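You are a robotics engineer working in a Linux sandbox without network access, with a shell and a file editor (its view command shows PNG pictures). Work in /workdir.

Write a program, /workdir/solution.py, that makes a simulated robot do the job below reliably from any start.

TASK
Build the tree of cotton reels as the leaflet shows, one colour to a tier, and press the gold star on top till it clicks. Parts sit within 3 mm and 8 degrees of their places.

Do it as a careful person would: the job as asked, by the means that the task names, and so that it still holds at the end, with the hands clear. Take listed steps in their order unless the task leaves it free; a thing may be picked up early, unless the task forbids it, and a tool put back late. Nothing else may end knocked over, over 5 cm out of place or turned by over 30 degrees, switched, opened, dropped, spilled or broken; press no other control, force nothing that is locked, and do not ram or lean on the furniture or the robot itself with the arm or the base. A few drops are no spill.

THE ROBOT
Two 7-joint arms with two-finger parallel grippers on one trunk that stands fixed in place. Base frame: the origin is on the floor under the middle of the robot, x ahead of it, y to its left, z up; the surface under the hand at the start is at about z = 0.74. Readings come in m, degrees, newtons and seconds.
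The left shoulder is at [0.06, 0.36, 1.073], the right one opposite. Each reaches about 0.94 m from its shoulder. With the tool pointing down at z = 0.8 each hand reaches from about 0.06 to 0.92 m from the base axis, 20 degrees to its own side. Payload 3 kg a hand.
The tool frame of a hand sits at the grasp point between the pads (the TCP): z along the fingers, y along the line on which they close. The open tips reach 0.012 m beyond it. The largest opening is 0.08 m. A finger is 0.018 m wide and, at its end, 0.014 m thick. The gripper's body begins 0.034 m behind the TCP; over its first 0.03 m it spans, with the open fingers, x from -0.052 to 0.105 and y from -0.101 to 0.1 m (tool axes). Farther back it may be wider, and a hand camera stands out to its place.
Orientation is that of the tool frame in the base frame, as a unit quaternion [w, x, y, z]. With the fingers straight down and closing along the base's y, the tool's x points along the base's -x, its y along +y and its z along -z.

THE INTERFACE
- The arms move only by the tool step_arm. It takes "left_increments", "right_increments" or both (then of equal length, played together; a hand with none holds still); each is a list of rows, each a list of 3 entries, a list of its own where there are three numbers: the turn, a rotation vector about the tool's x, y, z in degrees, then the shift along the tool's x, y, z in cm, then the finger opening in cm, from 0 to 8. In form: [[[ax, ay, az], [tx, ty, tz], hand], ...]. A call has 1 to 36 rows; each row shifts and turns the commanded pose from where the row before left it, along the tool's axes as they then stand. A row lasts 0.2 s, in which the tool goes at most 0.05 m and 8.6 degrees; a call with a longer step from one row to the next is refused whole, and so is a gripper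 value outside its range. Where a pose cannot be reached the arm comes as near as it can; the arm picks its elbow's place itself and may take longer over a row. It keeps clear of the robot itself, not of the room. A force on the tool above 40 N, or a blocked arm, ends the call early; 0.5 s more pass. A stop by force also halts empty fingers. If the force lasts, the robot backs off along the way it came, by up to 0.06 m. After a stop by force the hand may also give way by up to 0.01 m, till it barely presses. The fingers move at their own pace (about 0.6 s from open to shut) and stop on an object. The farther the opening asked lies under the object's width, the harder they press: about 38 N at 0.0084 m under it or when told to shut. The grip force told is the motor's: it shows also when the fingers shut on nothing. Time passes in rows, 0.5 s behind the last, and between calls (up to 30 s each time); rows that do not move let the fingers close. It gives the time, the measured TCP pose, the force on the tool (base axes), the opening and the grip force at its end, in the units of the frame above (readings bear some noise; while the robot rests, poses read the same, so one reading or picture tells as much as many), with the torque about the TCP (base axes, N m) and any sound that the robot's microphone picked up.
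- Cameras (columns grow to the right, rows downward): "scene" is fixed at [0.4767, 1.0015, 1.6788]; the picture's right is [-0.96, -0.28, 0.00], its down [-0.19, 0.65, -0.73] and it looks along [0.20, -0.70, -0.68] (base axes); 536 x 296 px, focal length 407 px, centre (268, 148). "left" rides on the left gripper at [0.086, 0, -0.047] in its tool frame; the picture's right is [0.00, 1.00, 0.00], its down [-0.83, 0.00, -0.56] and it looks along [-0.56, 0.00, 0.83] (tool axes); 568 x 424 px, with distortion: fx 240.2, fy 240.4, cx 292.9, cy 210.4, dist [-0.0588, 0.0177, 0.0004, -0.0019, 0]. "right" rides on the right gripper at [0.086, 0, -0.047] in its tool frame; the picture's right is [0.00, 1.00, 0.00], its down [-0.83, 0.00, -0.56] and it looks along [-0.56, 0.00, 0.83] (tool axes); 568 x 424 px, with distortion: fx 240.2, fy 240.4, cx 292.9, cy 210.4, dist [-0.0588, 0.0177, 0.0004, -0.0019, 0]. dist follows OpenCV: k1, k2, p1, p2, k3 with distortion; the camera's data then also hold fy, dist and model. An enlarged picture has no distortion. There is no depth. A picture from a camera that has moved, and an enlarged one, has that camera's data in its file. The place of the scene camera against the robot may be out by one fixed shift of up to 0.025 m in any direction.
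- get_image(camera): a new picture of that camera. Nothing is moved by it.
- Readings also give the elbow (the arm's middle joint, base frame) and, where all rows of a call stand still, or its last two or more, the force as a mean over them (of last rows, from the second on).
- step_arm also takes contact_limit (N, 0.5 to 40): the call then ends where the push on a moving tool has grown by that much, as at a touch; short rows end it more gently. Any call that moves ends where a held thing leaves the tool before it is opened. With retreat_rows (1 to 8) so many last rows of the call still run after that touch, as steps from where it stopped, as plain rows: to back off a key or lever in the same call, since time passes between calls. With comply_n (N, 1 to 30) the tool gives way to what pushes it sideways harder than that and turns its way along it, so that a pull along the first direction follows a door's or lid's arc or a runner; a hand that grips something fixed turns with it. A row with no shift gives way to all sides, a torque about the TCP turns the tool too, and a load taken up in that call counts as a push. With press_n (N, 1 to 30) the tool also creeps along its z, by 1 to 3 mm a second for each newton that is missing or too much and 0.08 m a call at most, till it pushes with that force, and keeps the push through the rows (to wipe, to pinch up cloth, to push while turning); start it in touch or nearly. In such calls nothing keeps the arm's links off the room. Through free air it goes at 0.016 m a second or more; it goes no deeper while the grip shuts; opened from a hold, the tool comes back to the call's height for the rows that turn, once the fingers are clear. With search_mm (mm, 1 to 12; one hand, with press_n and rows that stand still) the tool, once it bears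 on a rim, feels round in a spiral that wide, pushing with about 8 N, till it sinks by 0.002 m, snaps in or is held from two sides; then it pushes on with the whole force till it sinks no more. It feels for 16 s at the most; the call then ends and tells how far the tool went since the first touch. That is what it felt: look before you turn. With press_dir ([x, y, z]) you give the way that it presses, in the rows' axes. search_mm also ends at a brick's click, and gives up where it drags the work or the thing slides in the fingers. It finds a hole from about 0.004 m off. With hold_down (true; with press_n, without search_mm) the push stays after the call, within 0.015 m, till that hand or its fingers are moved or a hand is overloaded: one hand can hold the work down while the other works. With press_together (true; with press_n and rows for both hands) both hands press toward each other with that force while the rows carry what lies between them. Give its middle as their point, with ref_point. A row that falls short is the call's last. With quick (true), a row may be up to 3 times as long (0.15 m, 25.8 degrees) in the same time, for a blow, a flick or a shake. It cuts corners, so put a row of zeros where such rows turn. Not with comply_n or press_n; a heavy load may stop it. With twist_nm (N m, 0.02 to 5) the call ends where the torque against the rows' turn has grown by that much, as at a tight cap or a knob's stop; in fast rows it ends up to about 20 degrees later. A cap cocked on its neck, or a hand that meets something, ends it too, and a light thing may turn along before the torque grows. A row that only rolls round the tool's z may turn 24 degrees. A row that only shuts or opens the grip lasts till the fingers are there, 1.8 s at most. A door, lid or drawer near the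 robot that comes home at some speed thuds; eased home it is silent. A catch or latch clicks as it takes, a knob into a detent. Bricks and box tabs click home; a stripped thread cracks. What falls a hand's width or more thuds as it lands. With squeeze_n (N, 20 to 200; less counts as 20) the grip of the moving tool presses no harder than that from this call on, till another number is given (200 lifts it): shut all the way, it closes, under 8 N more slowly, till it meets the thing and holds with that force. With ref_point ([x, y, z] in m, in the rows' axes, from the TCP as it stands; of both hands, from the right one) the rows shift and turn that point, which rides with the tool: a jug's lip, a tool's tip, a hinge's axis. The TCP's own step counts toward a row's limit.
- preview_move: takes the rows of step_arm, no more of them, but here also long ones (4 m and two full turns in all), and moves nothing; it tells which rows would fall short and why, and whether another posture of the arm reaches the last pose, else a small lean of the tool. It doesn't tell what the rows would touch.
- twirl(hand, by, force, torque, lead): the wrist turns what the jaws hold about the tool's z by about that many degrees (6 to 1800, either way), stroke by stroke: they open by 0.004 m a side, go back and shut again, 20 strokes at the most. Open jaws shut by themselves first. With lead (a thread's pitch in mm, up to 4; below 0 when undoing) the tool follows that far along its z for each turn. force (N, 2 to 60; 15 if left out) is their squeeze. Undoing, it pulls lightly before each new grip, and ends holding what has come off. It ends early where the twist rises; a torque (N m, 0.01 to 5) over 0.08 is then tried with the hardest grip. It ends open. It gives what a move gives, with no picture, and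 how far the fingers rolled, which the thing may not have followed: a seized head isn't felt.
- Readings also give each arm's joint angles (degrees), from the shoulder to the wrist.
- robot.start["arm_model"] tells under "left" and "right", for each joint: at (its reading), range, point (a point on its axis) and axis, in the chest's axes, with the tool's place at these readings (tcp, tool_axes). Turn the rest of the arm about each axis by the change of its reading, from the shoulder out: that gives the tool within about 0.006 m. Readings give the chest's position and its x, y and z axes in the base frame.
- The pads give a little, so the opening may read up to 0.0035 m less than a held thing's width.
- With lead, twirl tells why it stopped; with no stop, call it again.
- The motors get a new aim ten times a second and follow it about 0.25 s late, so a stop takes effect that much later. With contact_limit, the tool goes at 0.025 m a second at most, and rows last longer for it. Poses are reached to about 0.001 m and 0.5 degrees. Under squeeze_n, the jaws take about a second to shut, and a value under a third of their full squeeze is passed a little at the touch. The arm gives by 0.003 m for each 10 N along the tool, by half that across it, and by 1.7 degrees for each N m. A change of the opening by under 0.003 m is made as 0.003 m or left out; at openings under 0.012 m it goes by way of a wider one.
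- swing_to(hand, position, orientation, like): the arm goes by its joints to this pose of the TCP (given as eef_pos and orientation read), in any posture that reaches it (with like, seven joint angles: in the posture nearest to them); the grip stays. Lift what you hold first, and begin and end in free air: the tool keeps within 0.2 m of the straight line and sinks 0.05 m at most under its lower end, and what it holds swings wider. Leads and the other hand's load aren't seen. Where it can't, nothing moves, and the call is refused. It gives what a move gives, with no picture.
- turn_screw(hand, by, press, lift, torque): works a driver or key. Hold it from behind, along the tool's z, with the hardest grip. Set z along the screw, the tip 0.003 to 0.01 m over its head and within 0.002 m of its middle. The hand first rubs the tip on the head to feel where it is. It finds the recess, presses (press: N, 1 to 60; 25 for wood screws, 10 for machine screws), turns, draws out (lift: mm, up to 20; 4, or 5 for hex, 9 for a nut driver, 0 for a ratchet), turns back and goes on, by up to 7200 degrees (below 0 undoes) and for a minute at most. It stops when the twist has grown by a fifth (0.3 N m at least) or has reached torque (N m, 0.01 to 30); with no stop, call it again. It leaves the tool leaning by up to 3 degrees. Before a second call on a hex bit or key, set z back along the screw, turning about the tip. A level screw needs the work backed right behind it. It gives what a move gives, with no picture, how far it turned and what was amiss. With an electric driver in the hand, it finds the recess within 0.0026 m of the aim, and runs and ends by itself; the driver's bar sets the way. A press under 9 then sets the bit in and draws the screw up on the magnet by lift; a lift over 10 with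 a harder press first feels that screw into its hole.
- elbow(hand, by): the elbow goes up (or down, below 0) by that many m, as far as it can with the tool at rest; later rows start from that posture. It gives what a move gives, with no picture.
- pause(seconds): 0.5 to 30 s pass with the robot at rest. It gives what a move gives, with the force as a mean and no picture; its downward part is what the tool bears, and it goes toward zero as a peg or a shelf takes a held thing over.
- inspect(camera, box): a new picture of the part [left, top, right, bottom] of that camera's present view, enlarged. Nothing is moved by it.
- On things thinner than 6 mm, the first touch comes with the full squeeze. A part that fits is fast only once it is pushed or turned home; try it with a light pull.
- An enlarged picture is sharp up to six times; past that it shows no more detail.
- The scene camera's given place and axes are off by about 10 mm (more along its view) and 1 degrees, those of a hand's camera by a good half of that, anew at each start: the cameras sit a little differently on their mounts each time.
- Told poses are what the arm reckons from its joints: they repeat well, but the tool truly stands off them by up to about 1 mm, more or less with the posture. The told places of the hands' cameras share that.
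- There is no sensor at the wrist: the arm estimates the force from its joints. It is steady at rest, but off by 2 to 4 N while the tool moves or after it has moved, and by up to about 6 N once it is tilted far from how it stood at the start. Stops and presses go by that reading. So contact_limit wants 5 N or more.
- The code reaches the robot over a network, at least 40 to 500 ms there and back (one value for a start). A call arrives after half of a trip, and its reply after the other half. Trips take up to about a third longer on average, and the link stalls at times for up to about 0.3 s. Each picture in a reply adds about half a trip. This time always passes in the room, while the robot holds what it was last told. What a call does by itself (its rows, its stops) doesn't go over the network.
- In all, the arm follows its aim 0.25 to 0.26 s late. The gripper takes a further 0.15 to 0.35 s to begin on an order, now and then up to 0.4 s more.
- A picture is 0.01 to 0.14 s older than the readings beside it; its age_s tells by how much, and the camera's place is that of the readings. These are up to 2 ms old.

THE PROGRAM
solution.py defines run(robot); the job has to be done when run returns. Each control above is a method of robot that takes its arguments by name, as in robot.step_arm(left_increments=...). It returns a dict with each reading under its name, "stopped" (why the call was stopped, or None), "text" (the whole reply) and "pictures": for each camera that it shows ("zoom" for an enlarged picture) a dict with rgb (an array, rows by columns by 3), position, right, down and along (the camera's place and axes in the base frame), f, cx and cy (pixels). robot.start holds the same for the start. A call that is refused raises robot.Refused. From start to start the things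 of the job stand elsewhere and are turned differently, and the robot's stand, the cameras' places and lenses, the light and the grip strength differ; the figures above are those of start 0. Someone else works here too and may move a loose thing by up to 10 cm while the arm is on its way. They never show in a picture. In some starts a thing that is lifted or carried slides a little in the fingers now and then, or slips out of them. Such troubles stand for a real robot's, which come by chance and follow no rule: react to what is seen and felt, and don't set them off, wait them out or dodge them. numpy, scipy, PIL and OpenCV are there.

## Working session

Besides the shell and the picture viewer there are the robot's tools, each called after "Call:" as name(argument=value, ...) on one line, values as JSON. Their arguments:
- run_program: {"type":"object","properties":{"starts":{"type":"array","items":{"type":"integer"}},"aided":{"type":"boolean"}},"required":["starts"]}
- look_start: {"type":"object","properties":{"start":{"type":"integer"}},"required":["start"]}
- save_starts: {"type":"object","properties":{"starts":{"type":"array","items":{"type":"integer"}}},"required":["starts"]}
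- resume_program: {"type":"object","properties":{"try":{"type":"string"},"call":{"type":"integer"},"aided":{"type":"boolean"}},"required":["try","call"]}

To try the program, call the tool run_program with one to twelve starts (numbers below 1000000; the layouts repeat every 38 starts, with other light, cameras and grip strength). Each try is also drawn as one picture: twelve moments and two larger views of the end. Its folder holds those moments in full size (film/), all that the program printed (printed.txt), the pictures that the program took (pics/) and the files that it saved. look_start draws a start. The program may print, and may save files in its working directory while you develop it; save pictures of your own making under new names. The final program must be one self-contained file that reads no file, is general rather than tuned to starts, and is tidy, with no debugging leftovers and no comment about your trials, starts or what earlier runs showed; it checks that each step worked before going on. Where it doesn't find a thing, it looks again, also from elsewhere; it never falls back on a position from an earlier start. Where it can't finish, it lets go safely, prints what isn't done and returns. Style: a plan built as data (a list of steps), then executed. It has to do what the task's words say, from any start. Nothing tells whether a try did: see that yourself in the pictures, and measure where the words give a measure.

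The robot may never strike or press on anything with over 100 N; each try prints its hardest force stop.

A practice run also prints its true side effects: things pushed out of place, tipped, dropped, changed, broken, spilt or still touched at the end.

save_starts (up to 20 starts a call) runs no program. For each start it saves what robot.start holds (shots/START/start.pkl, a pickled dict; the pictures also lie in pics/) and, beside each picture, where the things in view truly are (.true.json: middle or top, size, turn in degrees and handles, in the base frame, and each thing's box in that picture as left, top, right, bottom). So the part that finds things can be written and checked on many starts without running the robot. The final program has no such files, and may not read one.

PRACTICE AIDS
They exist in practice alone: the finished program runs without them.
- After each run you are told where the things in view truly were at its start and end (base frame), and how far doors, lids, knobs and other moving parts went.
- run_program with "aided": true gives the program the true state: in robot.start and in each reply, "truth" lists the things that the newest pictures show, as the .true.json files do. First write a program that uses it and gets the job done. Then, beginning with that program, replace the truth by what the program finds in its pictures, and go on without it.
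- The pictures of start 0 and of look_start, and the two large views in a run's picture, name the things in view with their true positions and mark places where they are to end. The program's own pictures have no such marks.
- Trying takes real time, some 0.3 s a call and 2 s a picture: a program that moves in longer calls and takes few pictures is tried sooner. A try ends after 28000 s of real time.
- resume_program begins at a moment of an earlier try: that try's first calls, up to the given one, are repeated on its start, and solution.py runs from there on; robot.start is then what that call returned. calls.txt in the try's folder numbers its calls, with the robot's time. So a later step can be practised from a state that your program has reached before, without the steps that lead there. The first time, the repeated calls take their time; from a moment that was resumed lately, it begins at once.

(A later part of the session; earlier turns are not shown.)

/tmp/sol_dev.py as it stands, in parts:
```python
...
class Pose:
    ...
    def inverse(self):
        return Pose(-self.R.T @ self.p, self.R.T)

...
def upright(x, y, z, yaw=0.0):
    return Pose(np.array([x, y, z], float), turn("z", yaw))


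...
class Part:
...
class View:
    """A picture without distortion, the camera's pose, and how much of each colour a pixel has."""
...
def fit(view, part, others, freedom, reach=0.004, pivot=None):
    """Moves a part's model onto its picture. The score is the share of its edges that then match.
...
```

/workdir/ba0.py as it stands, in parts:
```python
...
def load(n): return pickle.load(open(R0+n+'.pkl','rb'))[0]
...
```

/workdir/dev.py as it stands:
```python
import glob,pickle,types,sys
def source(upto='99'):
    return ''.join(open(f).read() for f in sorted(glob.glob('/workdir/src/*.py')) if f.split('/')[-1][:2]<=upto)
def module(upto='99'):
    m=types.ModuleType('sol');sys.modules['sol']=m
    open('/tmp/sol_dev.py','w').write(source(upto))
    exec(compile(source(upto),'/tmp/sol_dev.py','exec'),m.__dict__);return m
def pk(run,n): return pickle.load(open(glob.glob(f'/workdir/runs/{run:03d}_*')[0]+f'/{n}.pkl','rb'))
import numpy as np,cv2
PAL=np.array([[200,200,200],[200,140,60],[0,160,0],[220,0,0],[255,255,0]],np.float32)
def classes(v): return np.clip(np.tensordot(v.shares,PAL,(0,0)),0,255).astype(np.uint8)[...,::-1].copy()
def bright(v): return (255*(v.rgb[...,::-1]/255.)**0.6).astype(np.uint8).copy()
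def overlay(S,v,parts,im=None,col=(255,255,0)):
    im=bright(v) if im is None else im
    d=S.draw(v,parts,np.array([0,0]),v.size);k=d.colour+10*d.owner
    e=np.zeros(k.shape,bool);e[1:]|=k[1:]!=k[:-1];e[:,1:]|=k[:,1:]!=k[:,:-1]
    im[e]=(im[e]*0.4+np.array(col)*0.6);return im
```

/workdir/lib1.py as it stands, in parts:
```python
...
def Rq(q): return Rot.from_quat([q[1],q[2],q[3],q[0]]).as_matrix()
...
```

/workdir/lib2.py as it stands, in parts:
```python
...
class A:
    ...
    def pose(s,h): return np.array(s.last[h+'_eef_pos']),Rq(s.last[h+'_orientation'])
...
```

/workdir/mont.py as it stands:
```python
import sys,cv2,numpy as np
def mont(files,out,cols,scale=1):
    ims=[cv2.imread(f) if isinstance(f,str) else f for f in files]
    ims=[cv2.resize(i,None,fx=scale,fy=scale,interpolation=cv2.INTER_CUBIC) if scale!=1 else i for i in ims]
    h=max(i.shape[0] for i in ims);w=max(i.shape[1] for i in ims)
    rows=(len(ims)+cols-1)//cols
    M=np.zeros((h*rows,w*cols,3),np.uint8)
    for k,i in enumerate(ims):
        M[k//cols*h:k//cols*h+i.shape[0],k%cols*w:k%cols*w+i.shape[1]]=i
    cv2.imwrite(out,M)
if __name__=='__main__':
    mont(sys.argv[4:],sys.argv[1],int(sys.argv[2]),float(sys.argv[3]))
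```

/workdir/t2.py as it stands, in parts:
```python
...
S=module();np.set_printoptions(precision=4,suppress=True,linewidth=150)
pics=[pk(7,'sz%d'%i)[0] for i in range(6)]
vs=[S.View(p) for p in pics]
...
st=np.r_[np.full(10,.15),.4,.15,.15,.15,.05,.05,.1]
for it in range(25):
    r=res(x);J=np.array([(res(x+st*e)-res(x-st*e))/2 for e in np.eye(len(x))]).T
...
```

```bash
cd /workdir && cat > t3.py <<'EOF'
from dev import *
S=module();np.set_printoptions(precision=5,suppress=True,linewidth=150)
from lib1 import Rq
for i in [0,1,2,3,4,5]:
    st=pickle.load(open(f'shots/{i}/start.pkl','rb'))
    for h in ('left','right'):
        v=S.View(st['pictures'][h]);T=S.Pose(np.array(st[h+'_eef_pos']),Rq(st[h+'_orientation']))
        M=T.inverse()@v.told
        print(i,h,M.p,M.R[:,2],M.R[:,0],st['pictures'][h]['f'],st['pictures'][h]['cx'],st['pictures'][h]['cy'])
print(st.keys())
EOF
python3 t3.py; sed -i "s/for i in range(6)\]/for i in range(1,6)]/; s/range(25)/range(14)/" t2.py; python3 t2.py | tail -2; cat runs/007_start0/calls.txt | sed -n 1,12p
```

```text
0 left [ 0.0862   0.00053 -0.0477 ] [-0.5616   0.00165  0.82741] [ 0.00116  1.      -0.0012 ] 240.2 292.9 210.4
0 right [ 0.0863  0.0016 -0.0462] [-0.56213  0.00131  0.82705] [-0.00005  1.      -0.00162] 240.2 292.9 210.4
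1 left [ 0.08459  0.00064 -0.04473] [-0.56225  0.00119  0.82697] [ 0.00169  1.      -0.00029] 240.2 292.9 210.4
1 right [ 0.086    0.00143 -0.046  ] [-0.56149  0.00127  0.82748] [ 0.00131  1.      -0.00064] 240.2 292.9 210.4
2 left [ 0.086   0.0005 -0.0476] [-0.5622  -0.00028  0.827  ] [-0.00118  1.      -0.00046] 240.2 292.9 210.4
2 right [ 0.086   0.0013 -0.0459] [-0.56149 -0.00046  0.82748] [-0.00092  1.      -0.00007] 240.2 292.9 210.4
3 left [ 0.0863  0.0005 -0.0473] [-0.56319 -0.00023  0.82633] [-0.00278  0.99999 -0.00162] 240.2 292.9 210.4
3 right [ 0.0859  0.0018 -0.0461] [-0.56314 -0.00066  0.82636] [-0.00329  0.99999 -0.00145] 240.2 292.9 210.4
4 left [ 0.0861  0.0002 -0.0477] [-0.5625  -0.00042  0.8268 ] [-0.00049  1.       0.00018] 240.2 292.9 210.4
4 right [ 0.0863   0.00141 -0.0461 ] [-0.56369  0.0003   0.82599] [0.00068 1.      0.00009] 240.2 292.9 210.4
5 left [ 0.0875   0.00042 -0.0464 ] [-0.56351  0.00149  0.82611] [ 0.00199  1.      -0.00045] 240.2 292.9 210.4
5 right [ 0.08581  0.00129 -0.04607] [-0.56327  0.00025  0.82627] [0.00158 1.      0.00078] 240.2 292.9 210.4
dict_keys(['stopped', 'text', 'clock', 'left_eef_pos', 'left_orientation', 'left_force', 'left_wrist_torque', 'left_gripper_width', 'left_grasp_force', 'left_joint angles', 'left_elbow', 'right_eef_pos', 'right_orientation', 'right_force', 'right_wrist_torque', 'right_gripper_width', 'right_grasp_force', 'right_joint angles', 'right_elbow', 'chest position', 'chest axes', 'pictures', 'arm_model'])
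12 81.84398515898008 [  30.16   14.42    5.46   33.85   25.55    5.27    8.     18.    897.08 -173.55  -14.06   -1.03    3.23    8.31    0.55   -0.27    0.32]
13 81.94325744965944 [  30.16   14.41    5.47   33.85   25.55    5.27    8.     18.    897.08 -173.55  -14.06   -1.      3.25    8.33    0.55   -0.28    0.32]
1 1.8 s step_arm
2 4.3 s step_arm
3 4.5 s get_image
4 4.8 s inspect
5 6.7 s step_arm
6 6.9 s get_image
7 7.2 s inspect
8 10.1 s step_arm
9 10.3 s get_image
10 10.6 s inspect
11 14.4 s step_arm
12 14.6 s get_image
```

```bash
cd /workdir && cat > t3.py <<'EOF'
from dev import *
S=module();np.set_printoptions(precision=5,suppress=True,linewidth=150)
from lib1 import Rq
for run,h,ns in [(7,'left',['bz%d'%i for i in range(10)]+['lz0','lz1','lz2','gz0','gz1','gz2']),(8,'left',['prez0','gripz0']+['overz%d'%i for i in range(7)]+['seat%d'%i for i in range(7)]+['Lgripz','Lover']),(9,'right',['Sprez','Sgripz','Sside','Sover','Tprez','Tgripz','Tsidez','Tover','Tseat'])]:
  for n in ns:
    p,r=pk(run,n);v=S.View(p)
    T=S.Pose(np.array(r[h+'_eef_pos']),Rq(r[h+'_orientation']))
    M=T.inverse()@v.told
    print(n,M.p*1000,'world',T.R@(M.p-[.086,0,-.047])*1000,round(T.yaw))
EOF
python3 t3.py
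```

```text
bz0 [ 86.58943   0.42126 -46.9531 ] world [-0.58876  0.42253 -0.0437 ] 180
bz1 [ 85.88556   0.22556 -47.55743] world [0.25258 0.22627 0.50962] 180
bz2 [ 86.17504   0.15134 -47.46366] world [-0.17325  0.02742  0.4876 ] -130
bz3 [ 86.73572   0.04646 -47.5297 ] world [-0.24742  0.51676  0.70411] 120
bz4 [ 86.20517   0.24976 -47.4182 ] world [ 0.23987 -0.07726  0.4646 ] 70
bz5 [ 86.5576   -0.0215  -47.08749] world [0.4256  0.09414 0.35921] 10
bz6 [ 86.70117   0.48811 -47.84882] world [0.49368 0.11955 1.09195] 90
bz7 [ 86.30363   0.30363 -48.27341] world [-0.30617  0.30617  1.27219] -180
bz8 [ 86.59002   0.1893  -47.64118] world [-0.77409  0.19101  0.39921] 180
bz9 [ 86.29066   0.14654 -47.24448] world [-0.24122  0.14653  0.29337] 180
lz0 [ 86.42332   1.10185 -47.14324] world [-0.41507  1.10492  0.14377] 180
lz1 [ 85.86095   0.43543 -47.73205] world [0.54536 0.03311 0.66808] 130
lz2 [ 86.17027   0.44782 -48.18397] world [-0.60227  0.2587   1.0962 ] -160
gz0 [ 86.20495   0.42347 -48.07158] world [-0.20625  0.42173  1.07202] 180
gz1 [ 85.87235   0.23022 -47.28209] world [0.25233 0.22887 0.18116] 180
gz2 [ 86.90855  -0.13086 -47.28506] world [-0.12999  0.95169  0.03506] 90
prez0 [ 86.38679   0.4     -47.20649] world [-0.41646  0.4      0.13713] 180
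gripz0 [ 86.23315   0.77917 -47.35205] world [-0.2914   0.77851  0.30726] 180
overz0 [ 86.50006   0.4     -46.99478] world [-0.4914   0.4     -0.09281] 180
overz1 [ 86.52537   0.49838 -47.21527] world [-0.55383  0.49913  0.122  ] 180
overz2 [ 86.36782   0.88842 -46.56931] world [-0.2932   0.88298 -0.49443] -180
overz3 [ 86.15666   0.49971 -47.36825] world [-0.21655  0.49938  0.33702] 180
overz4 [ 86.30133   0.5326  -47.40133] world [-0.30027  0.534    0.40027] 180
overz5 [ 86.31655   0.74583 -47.11875] world [-0.32024  0.74456  0.11684] -180
overz6 [ 86.30855   0.46041 -47.17407] world [-0.30705  0.46199  0.17253] 180
seat0 [ 86.05379   0.45787 -47.21849] world [-0.09143  0.45701  0.2075 ] 180
seat1 [ 86.25883   0.39961 -47.57472] world [-0.35383  0.39913  0.522  ] 180
seat2 [ 86.01821   0.38265 -47.42122] world [-0.09151  0.38598  0.40844] -180
seat3 [ 86.08451   0.5992  -47.68824] world [-0.20675  0.59814  0.66284] 180
seat4 [ 86.61383   0.46407 -47.44976] world [-0.61375  0.46832  0.44544] 180
seat5 [ 86.29142   0.35522 -47.15522] world [-0.28937  0.35638  0.15638] 180
seat6 [ 86.20376   0.52314 -47.27313] world [-0.20744  0.52245  0.27167] -180
Lgripz [ 86.1255    0.85972 -47.28508] world [-0.19347  0.85897  0.24674] 180
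Lover [ 86.32229   0.23299 -47.73539] world [-0.37447  0.4078   0.62644] 157
Sprez [ 86.39372   1.80253 -47.08584] world [ 1.01098 -1.51886  0.28717] 25
Sgripz [ 86.15351   1.41014 -46.29897] world [ 1.07224 -1.05589 -0.48878] 25
Sside [ 86.39737   1.72978 -46.34892] world [ 1.01201 -1.56582 -0.31305] 11
Sover [ 86.18437   1.61095 -46.39978] world [ 0.78917 -1.48854 -0.38843] 11
Tprez [ 86.24436   1.1141  -46.35439] world [ 0.24901 -1.21097 -0.43508] -14
Tgripz [ 86.08541   1.72026 -45.98384] world [ 0.14901 -1.81097 -0.83508] -14
Tsidez [ 85.9553    1.75116 -45.95552] world [ 0.48699 -1.75431 -0.9191 ] 0
Tover [ 86.52627   1.63395 -46.093  ] world [ 0.90959 -1.63542 -0.51716] 0
Tseat [ 86.15761   1.4     -46.04939] world [ 0.61528 -1.4     -0.74157] 0
```

```bash
cd /workdir && grep -ho '"name": "[^"]*star[^}]*' shots/*/pics/*.true.json | head -8; grep -ho '"name": "[^"]*"' shots/*/pics/*.true.json | sort | uniq -c; cat > t4.py <<'EOF'
from dev import *
from mont import mont
S=module();np.set_printoptions(precision=4,suppress=True,linewidth=150)
x=pickle.load(open('x0.pkl','rb'));ml=np.r_[x[:3],np.degrees(x[3:6])];mr=pickle.load(open('xr0.pkl','rb'))
ims=[]
base=S.Part(S.BASE,S.upright(x[6],x[7],.74,np.degrees(x[9])));print(x)
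for n in ['peg','post','bz1','bz3']:
    v=S.View(pk(7,n)[0],ml);ims.append(overlay(S,v,[base]))
st=S.Part(S.SMALL_TIER,S.upright(.878,-.033,.74,14))
for n in ['tz1','tz2','tz3']:
    v=S.View(pk(7,n)[0],mr);f=S.fit(v,st,[],[.005,.005,.0001,.01,.01,5]);print(f.pose.p,f.pose.yaw,f.score);ims.append(overlay(S,v,[S.Part(st.shape,f.pose)]))
st=S.Part(S.LARGE_TIER,S.upright(.869,.325,.74,23))
for n in ['lz0','lz2']:
    v=S.View(pk(7,n)[0],ml);f=S.fit(v,st,[],[.005,.005,.0001,.01,.01,5]);print(f.pose.p,f.pose.yaw,f.score);ims.append(overlay(S,v,[S.Part(st.shape,f.pose)]))
mont(ims,'v/a.png',3,1.1)
EOF
python3 t4.py
```

```text
    798 "name": "green cotton reel"
    114 "name": "large round tier"
    570 "name": "red cotton reel"
    114 "name": "small round tier"
    114 "name": "tree base"
    114 "name": "white cotton reel"
[-0.0003  0.0003  0.0004 -0.0067 -0.0091  0.0051  0.7468  0.1201  0.7656 -0.0033  0.0832]
[ 0.879  -0.0332  0.74  ] 14.091294890775576 0.6068181818181818
[ 0.8786 -0.0328  0.74  ] 14.211047984818812 0.5977272727272728
[ 0.8786 -0.0333  0.74  ] 14.010339548875292 0.6386363636363637
[0.8691 0.3271 0.74  ] 22.679783635317268 0.8704545454545454
[0.8692 0.3255 0.7401] 22.48687616174818 0.665909090909091
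```

View /workdir/v/a.png

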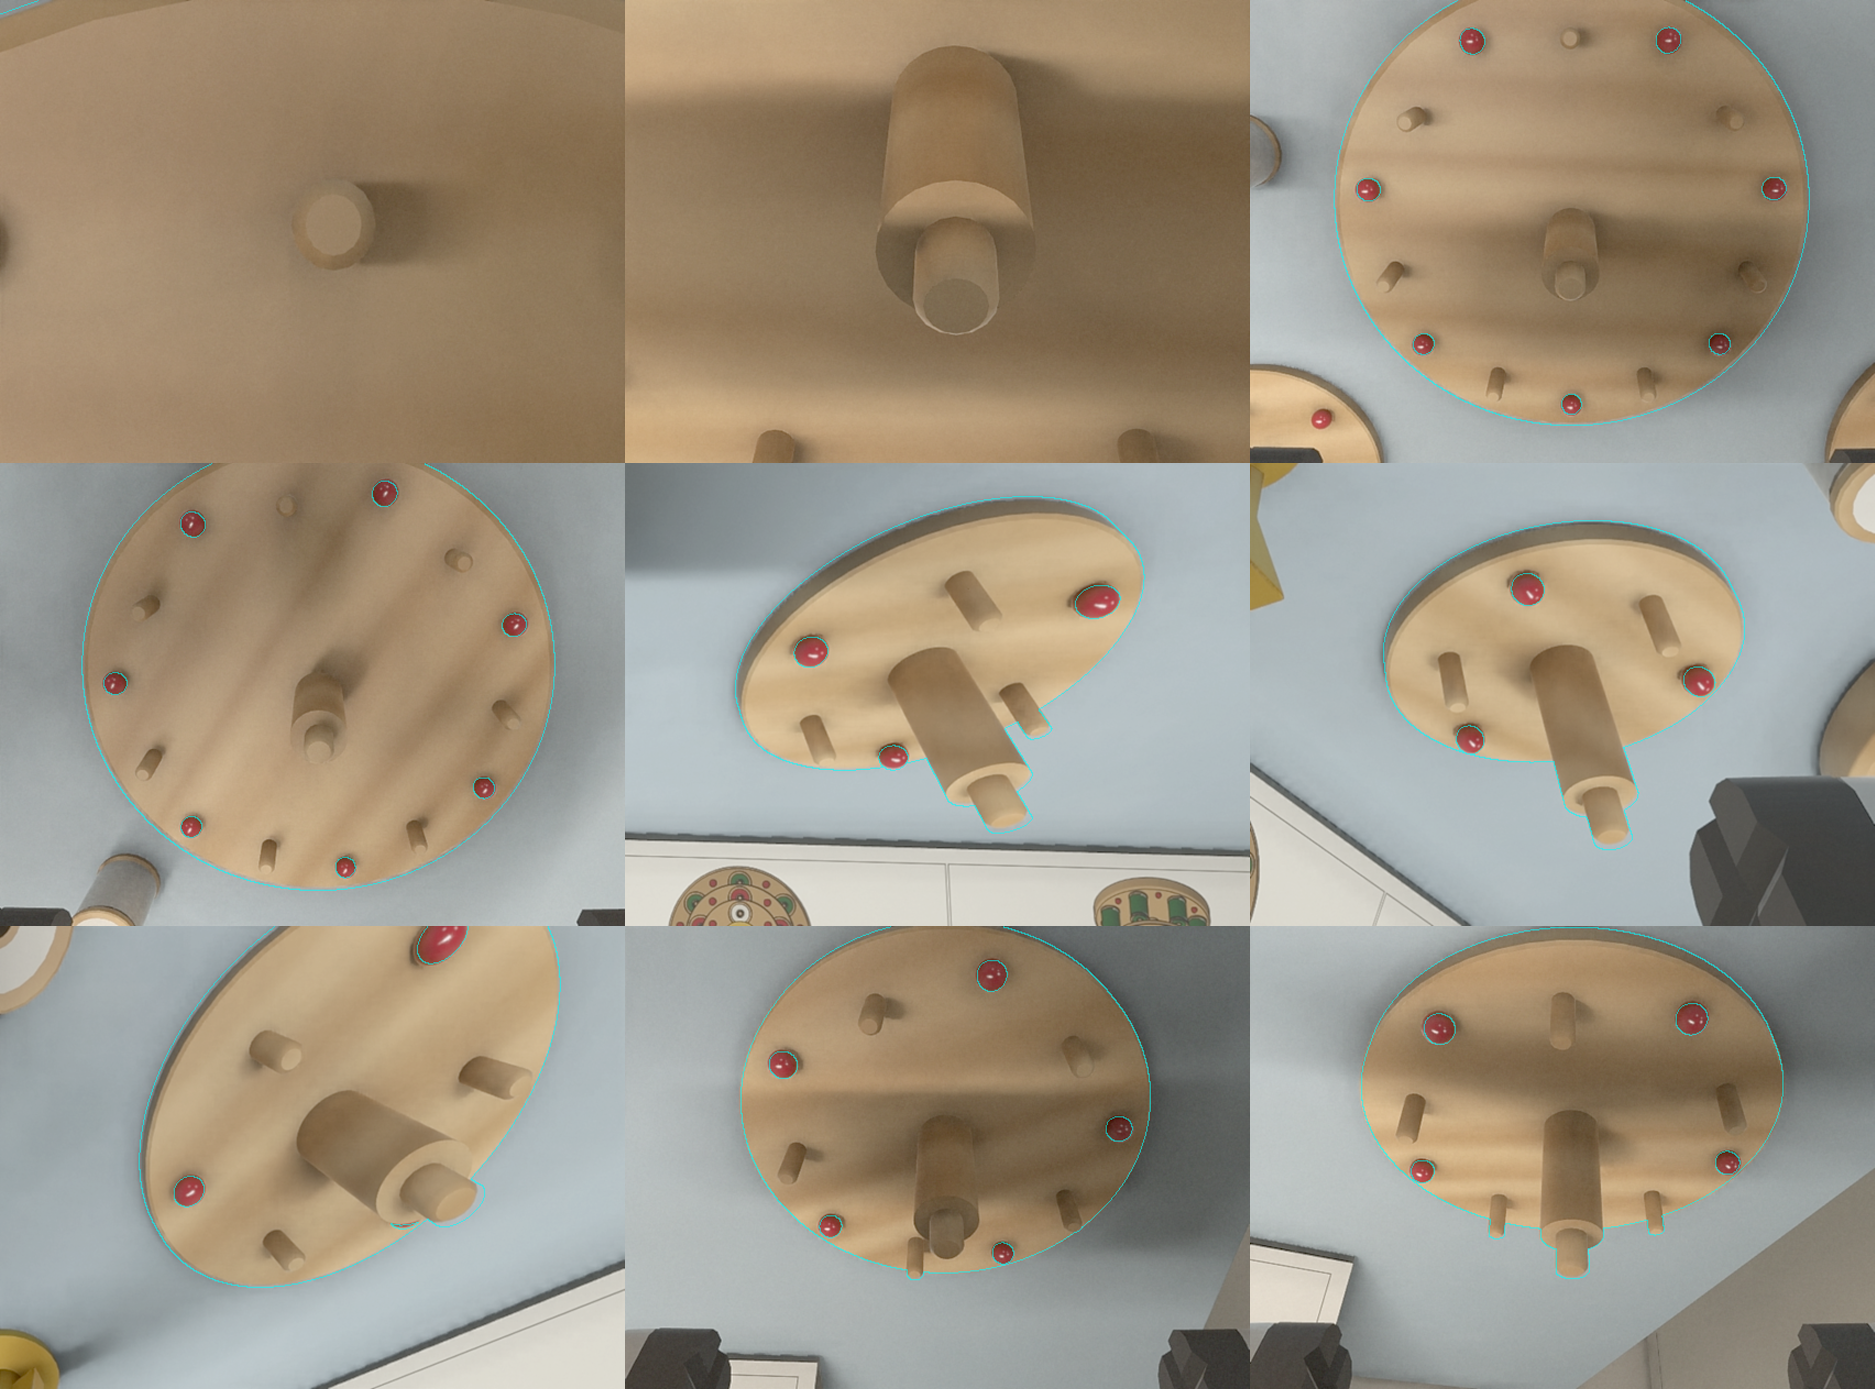

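```bash
cd /workdir && df -h . | tail -1; ls runs/009_start0/pics | head -8; cat runs/009_start0/pics/$(ls runs/009_start0/pics | grep json | sed -n 5p); echo; grep -n -i "heard\|stop\|contact" runs/009_start0/printed.txt | cut -c1-420 | head -12; python3 - <<'EOF'
from dev import *
print(pk(9,'Tseat')[1]['text'])
print(pk(9,'Tseat')[0].keys(), pk(9,'Tgripz')[0].keys())
EOF
```

```text
/dev/vda        252G  1.7G   80G   3% /
144_left.json
144_left.png
150_right.json
150_right.png
151_zoom.json
151_zoom.png
155_right.json
155_right.png
{"position": [0.919, -0.0165, 0.8713], "right": [0.4222, -0.9065, -0.0043], "down": [-0.9065, -0.4221, -0.0164], "along": [0.013, 0.0108, -0.9999], "f": 406.1, "cx": 286.4, "cy": 51.0, "age_s": 0.122}
12:go [0.747  0.1215 0.9   ] right [0.7474 0.122  0.9031] (0.6586, -147.0) [72.5, -127.6] rot [ 0.06  0.06 -0.15] F [0.4, -0.2, 0.1] w 0.0196 38.3 stopped in row 5 (right hand): the force on the tool changed by as much as was asked; the commanded pose now lies on the row's line, as far along as the tool got 180.3 ["stopped in row 5 (right hand): the force on the tool changed by as much as was asked; the commanded pos
25:go [0.747  0.1215 0.955 ] right [0.7477 0.1216 0.9694] (0.6768, -138.3) [65.3, -124.3] rot [ 0.11 -0.27  0.03] F [-1.1, 1.5, -0.8] w 0.0576 38.2 stopped in row 5 (right hand): the force on the tool changed by as much as was asked; the commanded pose now lies on the row's line, as far along as the tool got 201.8 ["stopped in row 5 (right hand): the force on the tool changed by as much as was asked; the commanded po
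26:go [0.7477 0.1216 0.9694] right [0.747  0.1213 0.9581] (0.6755, -138.0) [65.8, -123.8] rot [-0.   -0.27  0.  ] F [0.5, 0.8, -0.9] w 0.0576 38.2 stopped in row 7 (right hand): it sank and bears again, or is held from two sides; the commanded pose is now the measured one 204.1 ['the right tool went since the first touch: [-0.0003, 0.0001, -0.0007]', 'heard: snap', 'stopped in row 7 (right hand): it sank and bears ag
clock: 204.1
left_eef_pos: [0.5005, 0.3998, 1.0501]
left_orientation: [-0.002, 0.001, 1.0, 0.003]
left_force: [-0.5, 1.1, -1.2]
left_mean force: [-0.52, 1.08, -1.1]
left_wrist_torque: [-0.08, 0.11, 0.07]
left_gripper_width: 0.08
left_grasp_force: 0.1
left_joint angles: [0.3, -16.6, -5.1, 139.9, -2.1, 56.9, -3.6]
left_elbow: [0.048, 0.367, 1.3989]
right_eef_pos: [0.747, 0.1213, 0.9581]
right_orientation: [0.0, 0.965, 0.0, 0.261]
right_force: [0.5, 0.8, -0.9]
right_mean force: [0.32, 0.98, 1.96]
right_wrist_torque: [-0.16, -0.09, -0.02]
right_gripper_width: 0.0576
right_grasp_force: 38.2
right_joint angles: [34.3, 50.8, 4.6, 65.8, -31.9, 42.8, -123.8]
right_elbow: [0.301, -0.187, 1.2089]
right joints allow a turn about the tool's z of: [270.0, -90.0]
the right tool went since the first touch: [-0.0003, 0.0001, -0.0007]
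chest position: [-0.0001, 0.0001, 1.0731]
chest axes: [[1.0, 0.0, 0.0], [0.0, 1.0, 0.0], [0.0, 0.0, 1.0]]
heard: snap
stopped in row 7 (right hand): it sank and bears again, or is held from two sides; the commanded pose is now the measured one
dict_keys(['position', 'right', 'down', 'along', 'f', 'cx', 'cy', 'fy', 'dist', 'model', 'age_s', 'rgb']) dict_keys(['position', 'right', 'down', 'along', 'f', 'cx', 'cy', 'age_s', 'rgb'])
```

```bash
cd /workdir && python3 mont.py v/a.png 3 1.0 runs/008_start0/pre0.png runs/008_start0/grip0.png runs/008_start0/over0.png runs/008_start0/over4.png runs/008_start0/Lover.png runs/009_start0/Sover.png runs/009_start0/Tover.png runs/009_start0/Sdone.png runs/008_start0/gripz0.png
```

```text
(no output)
```

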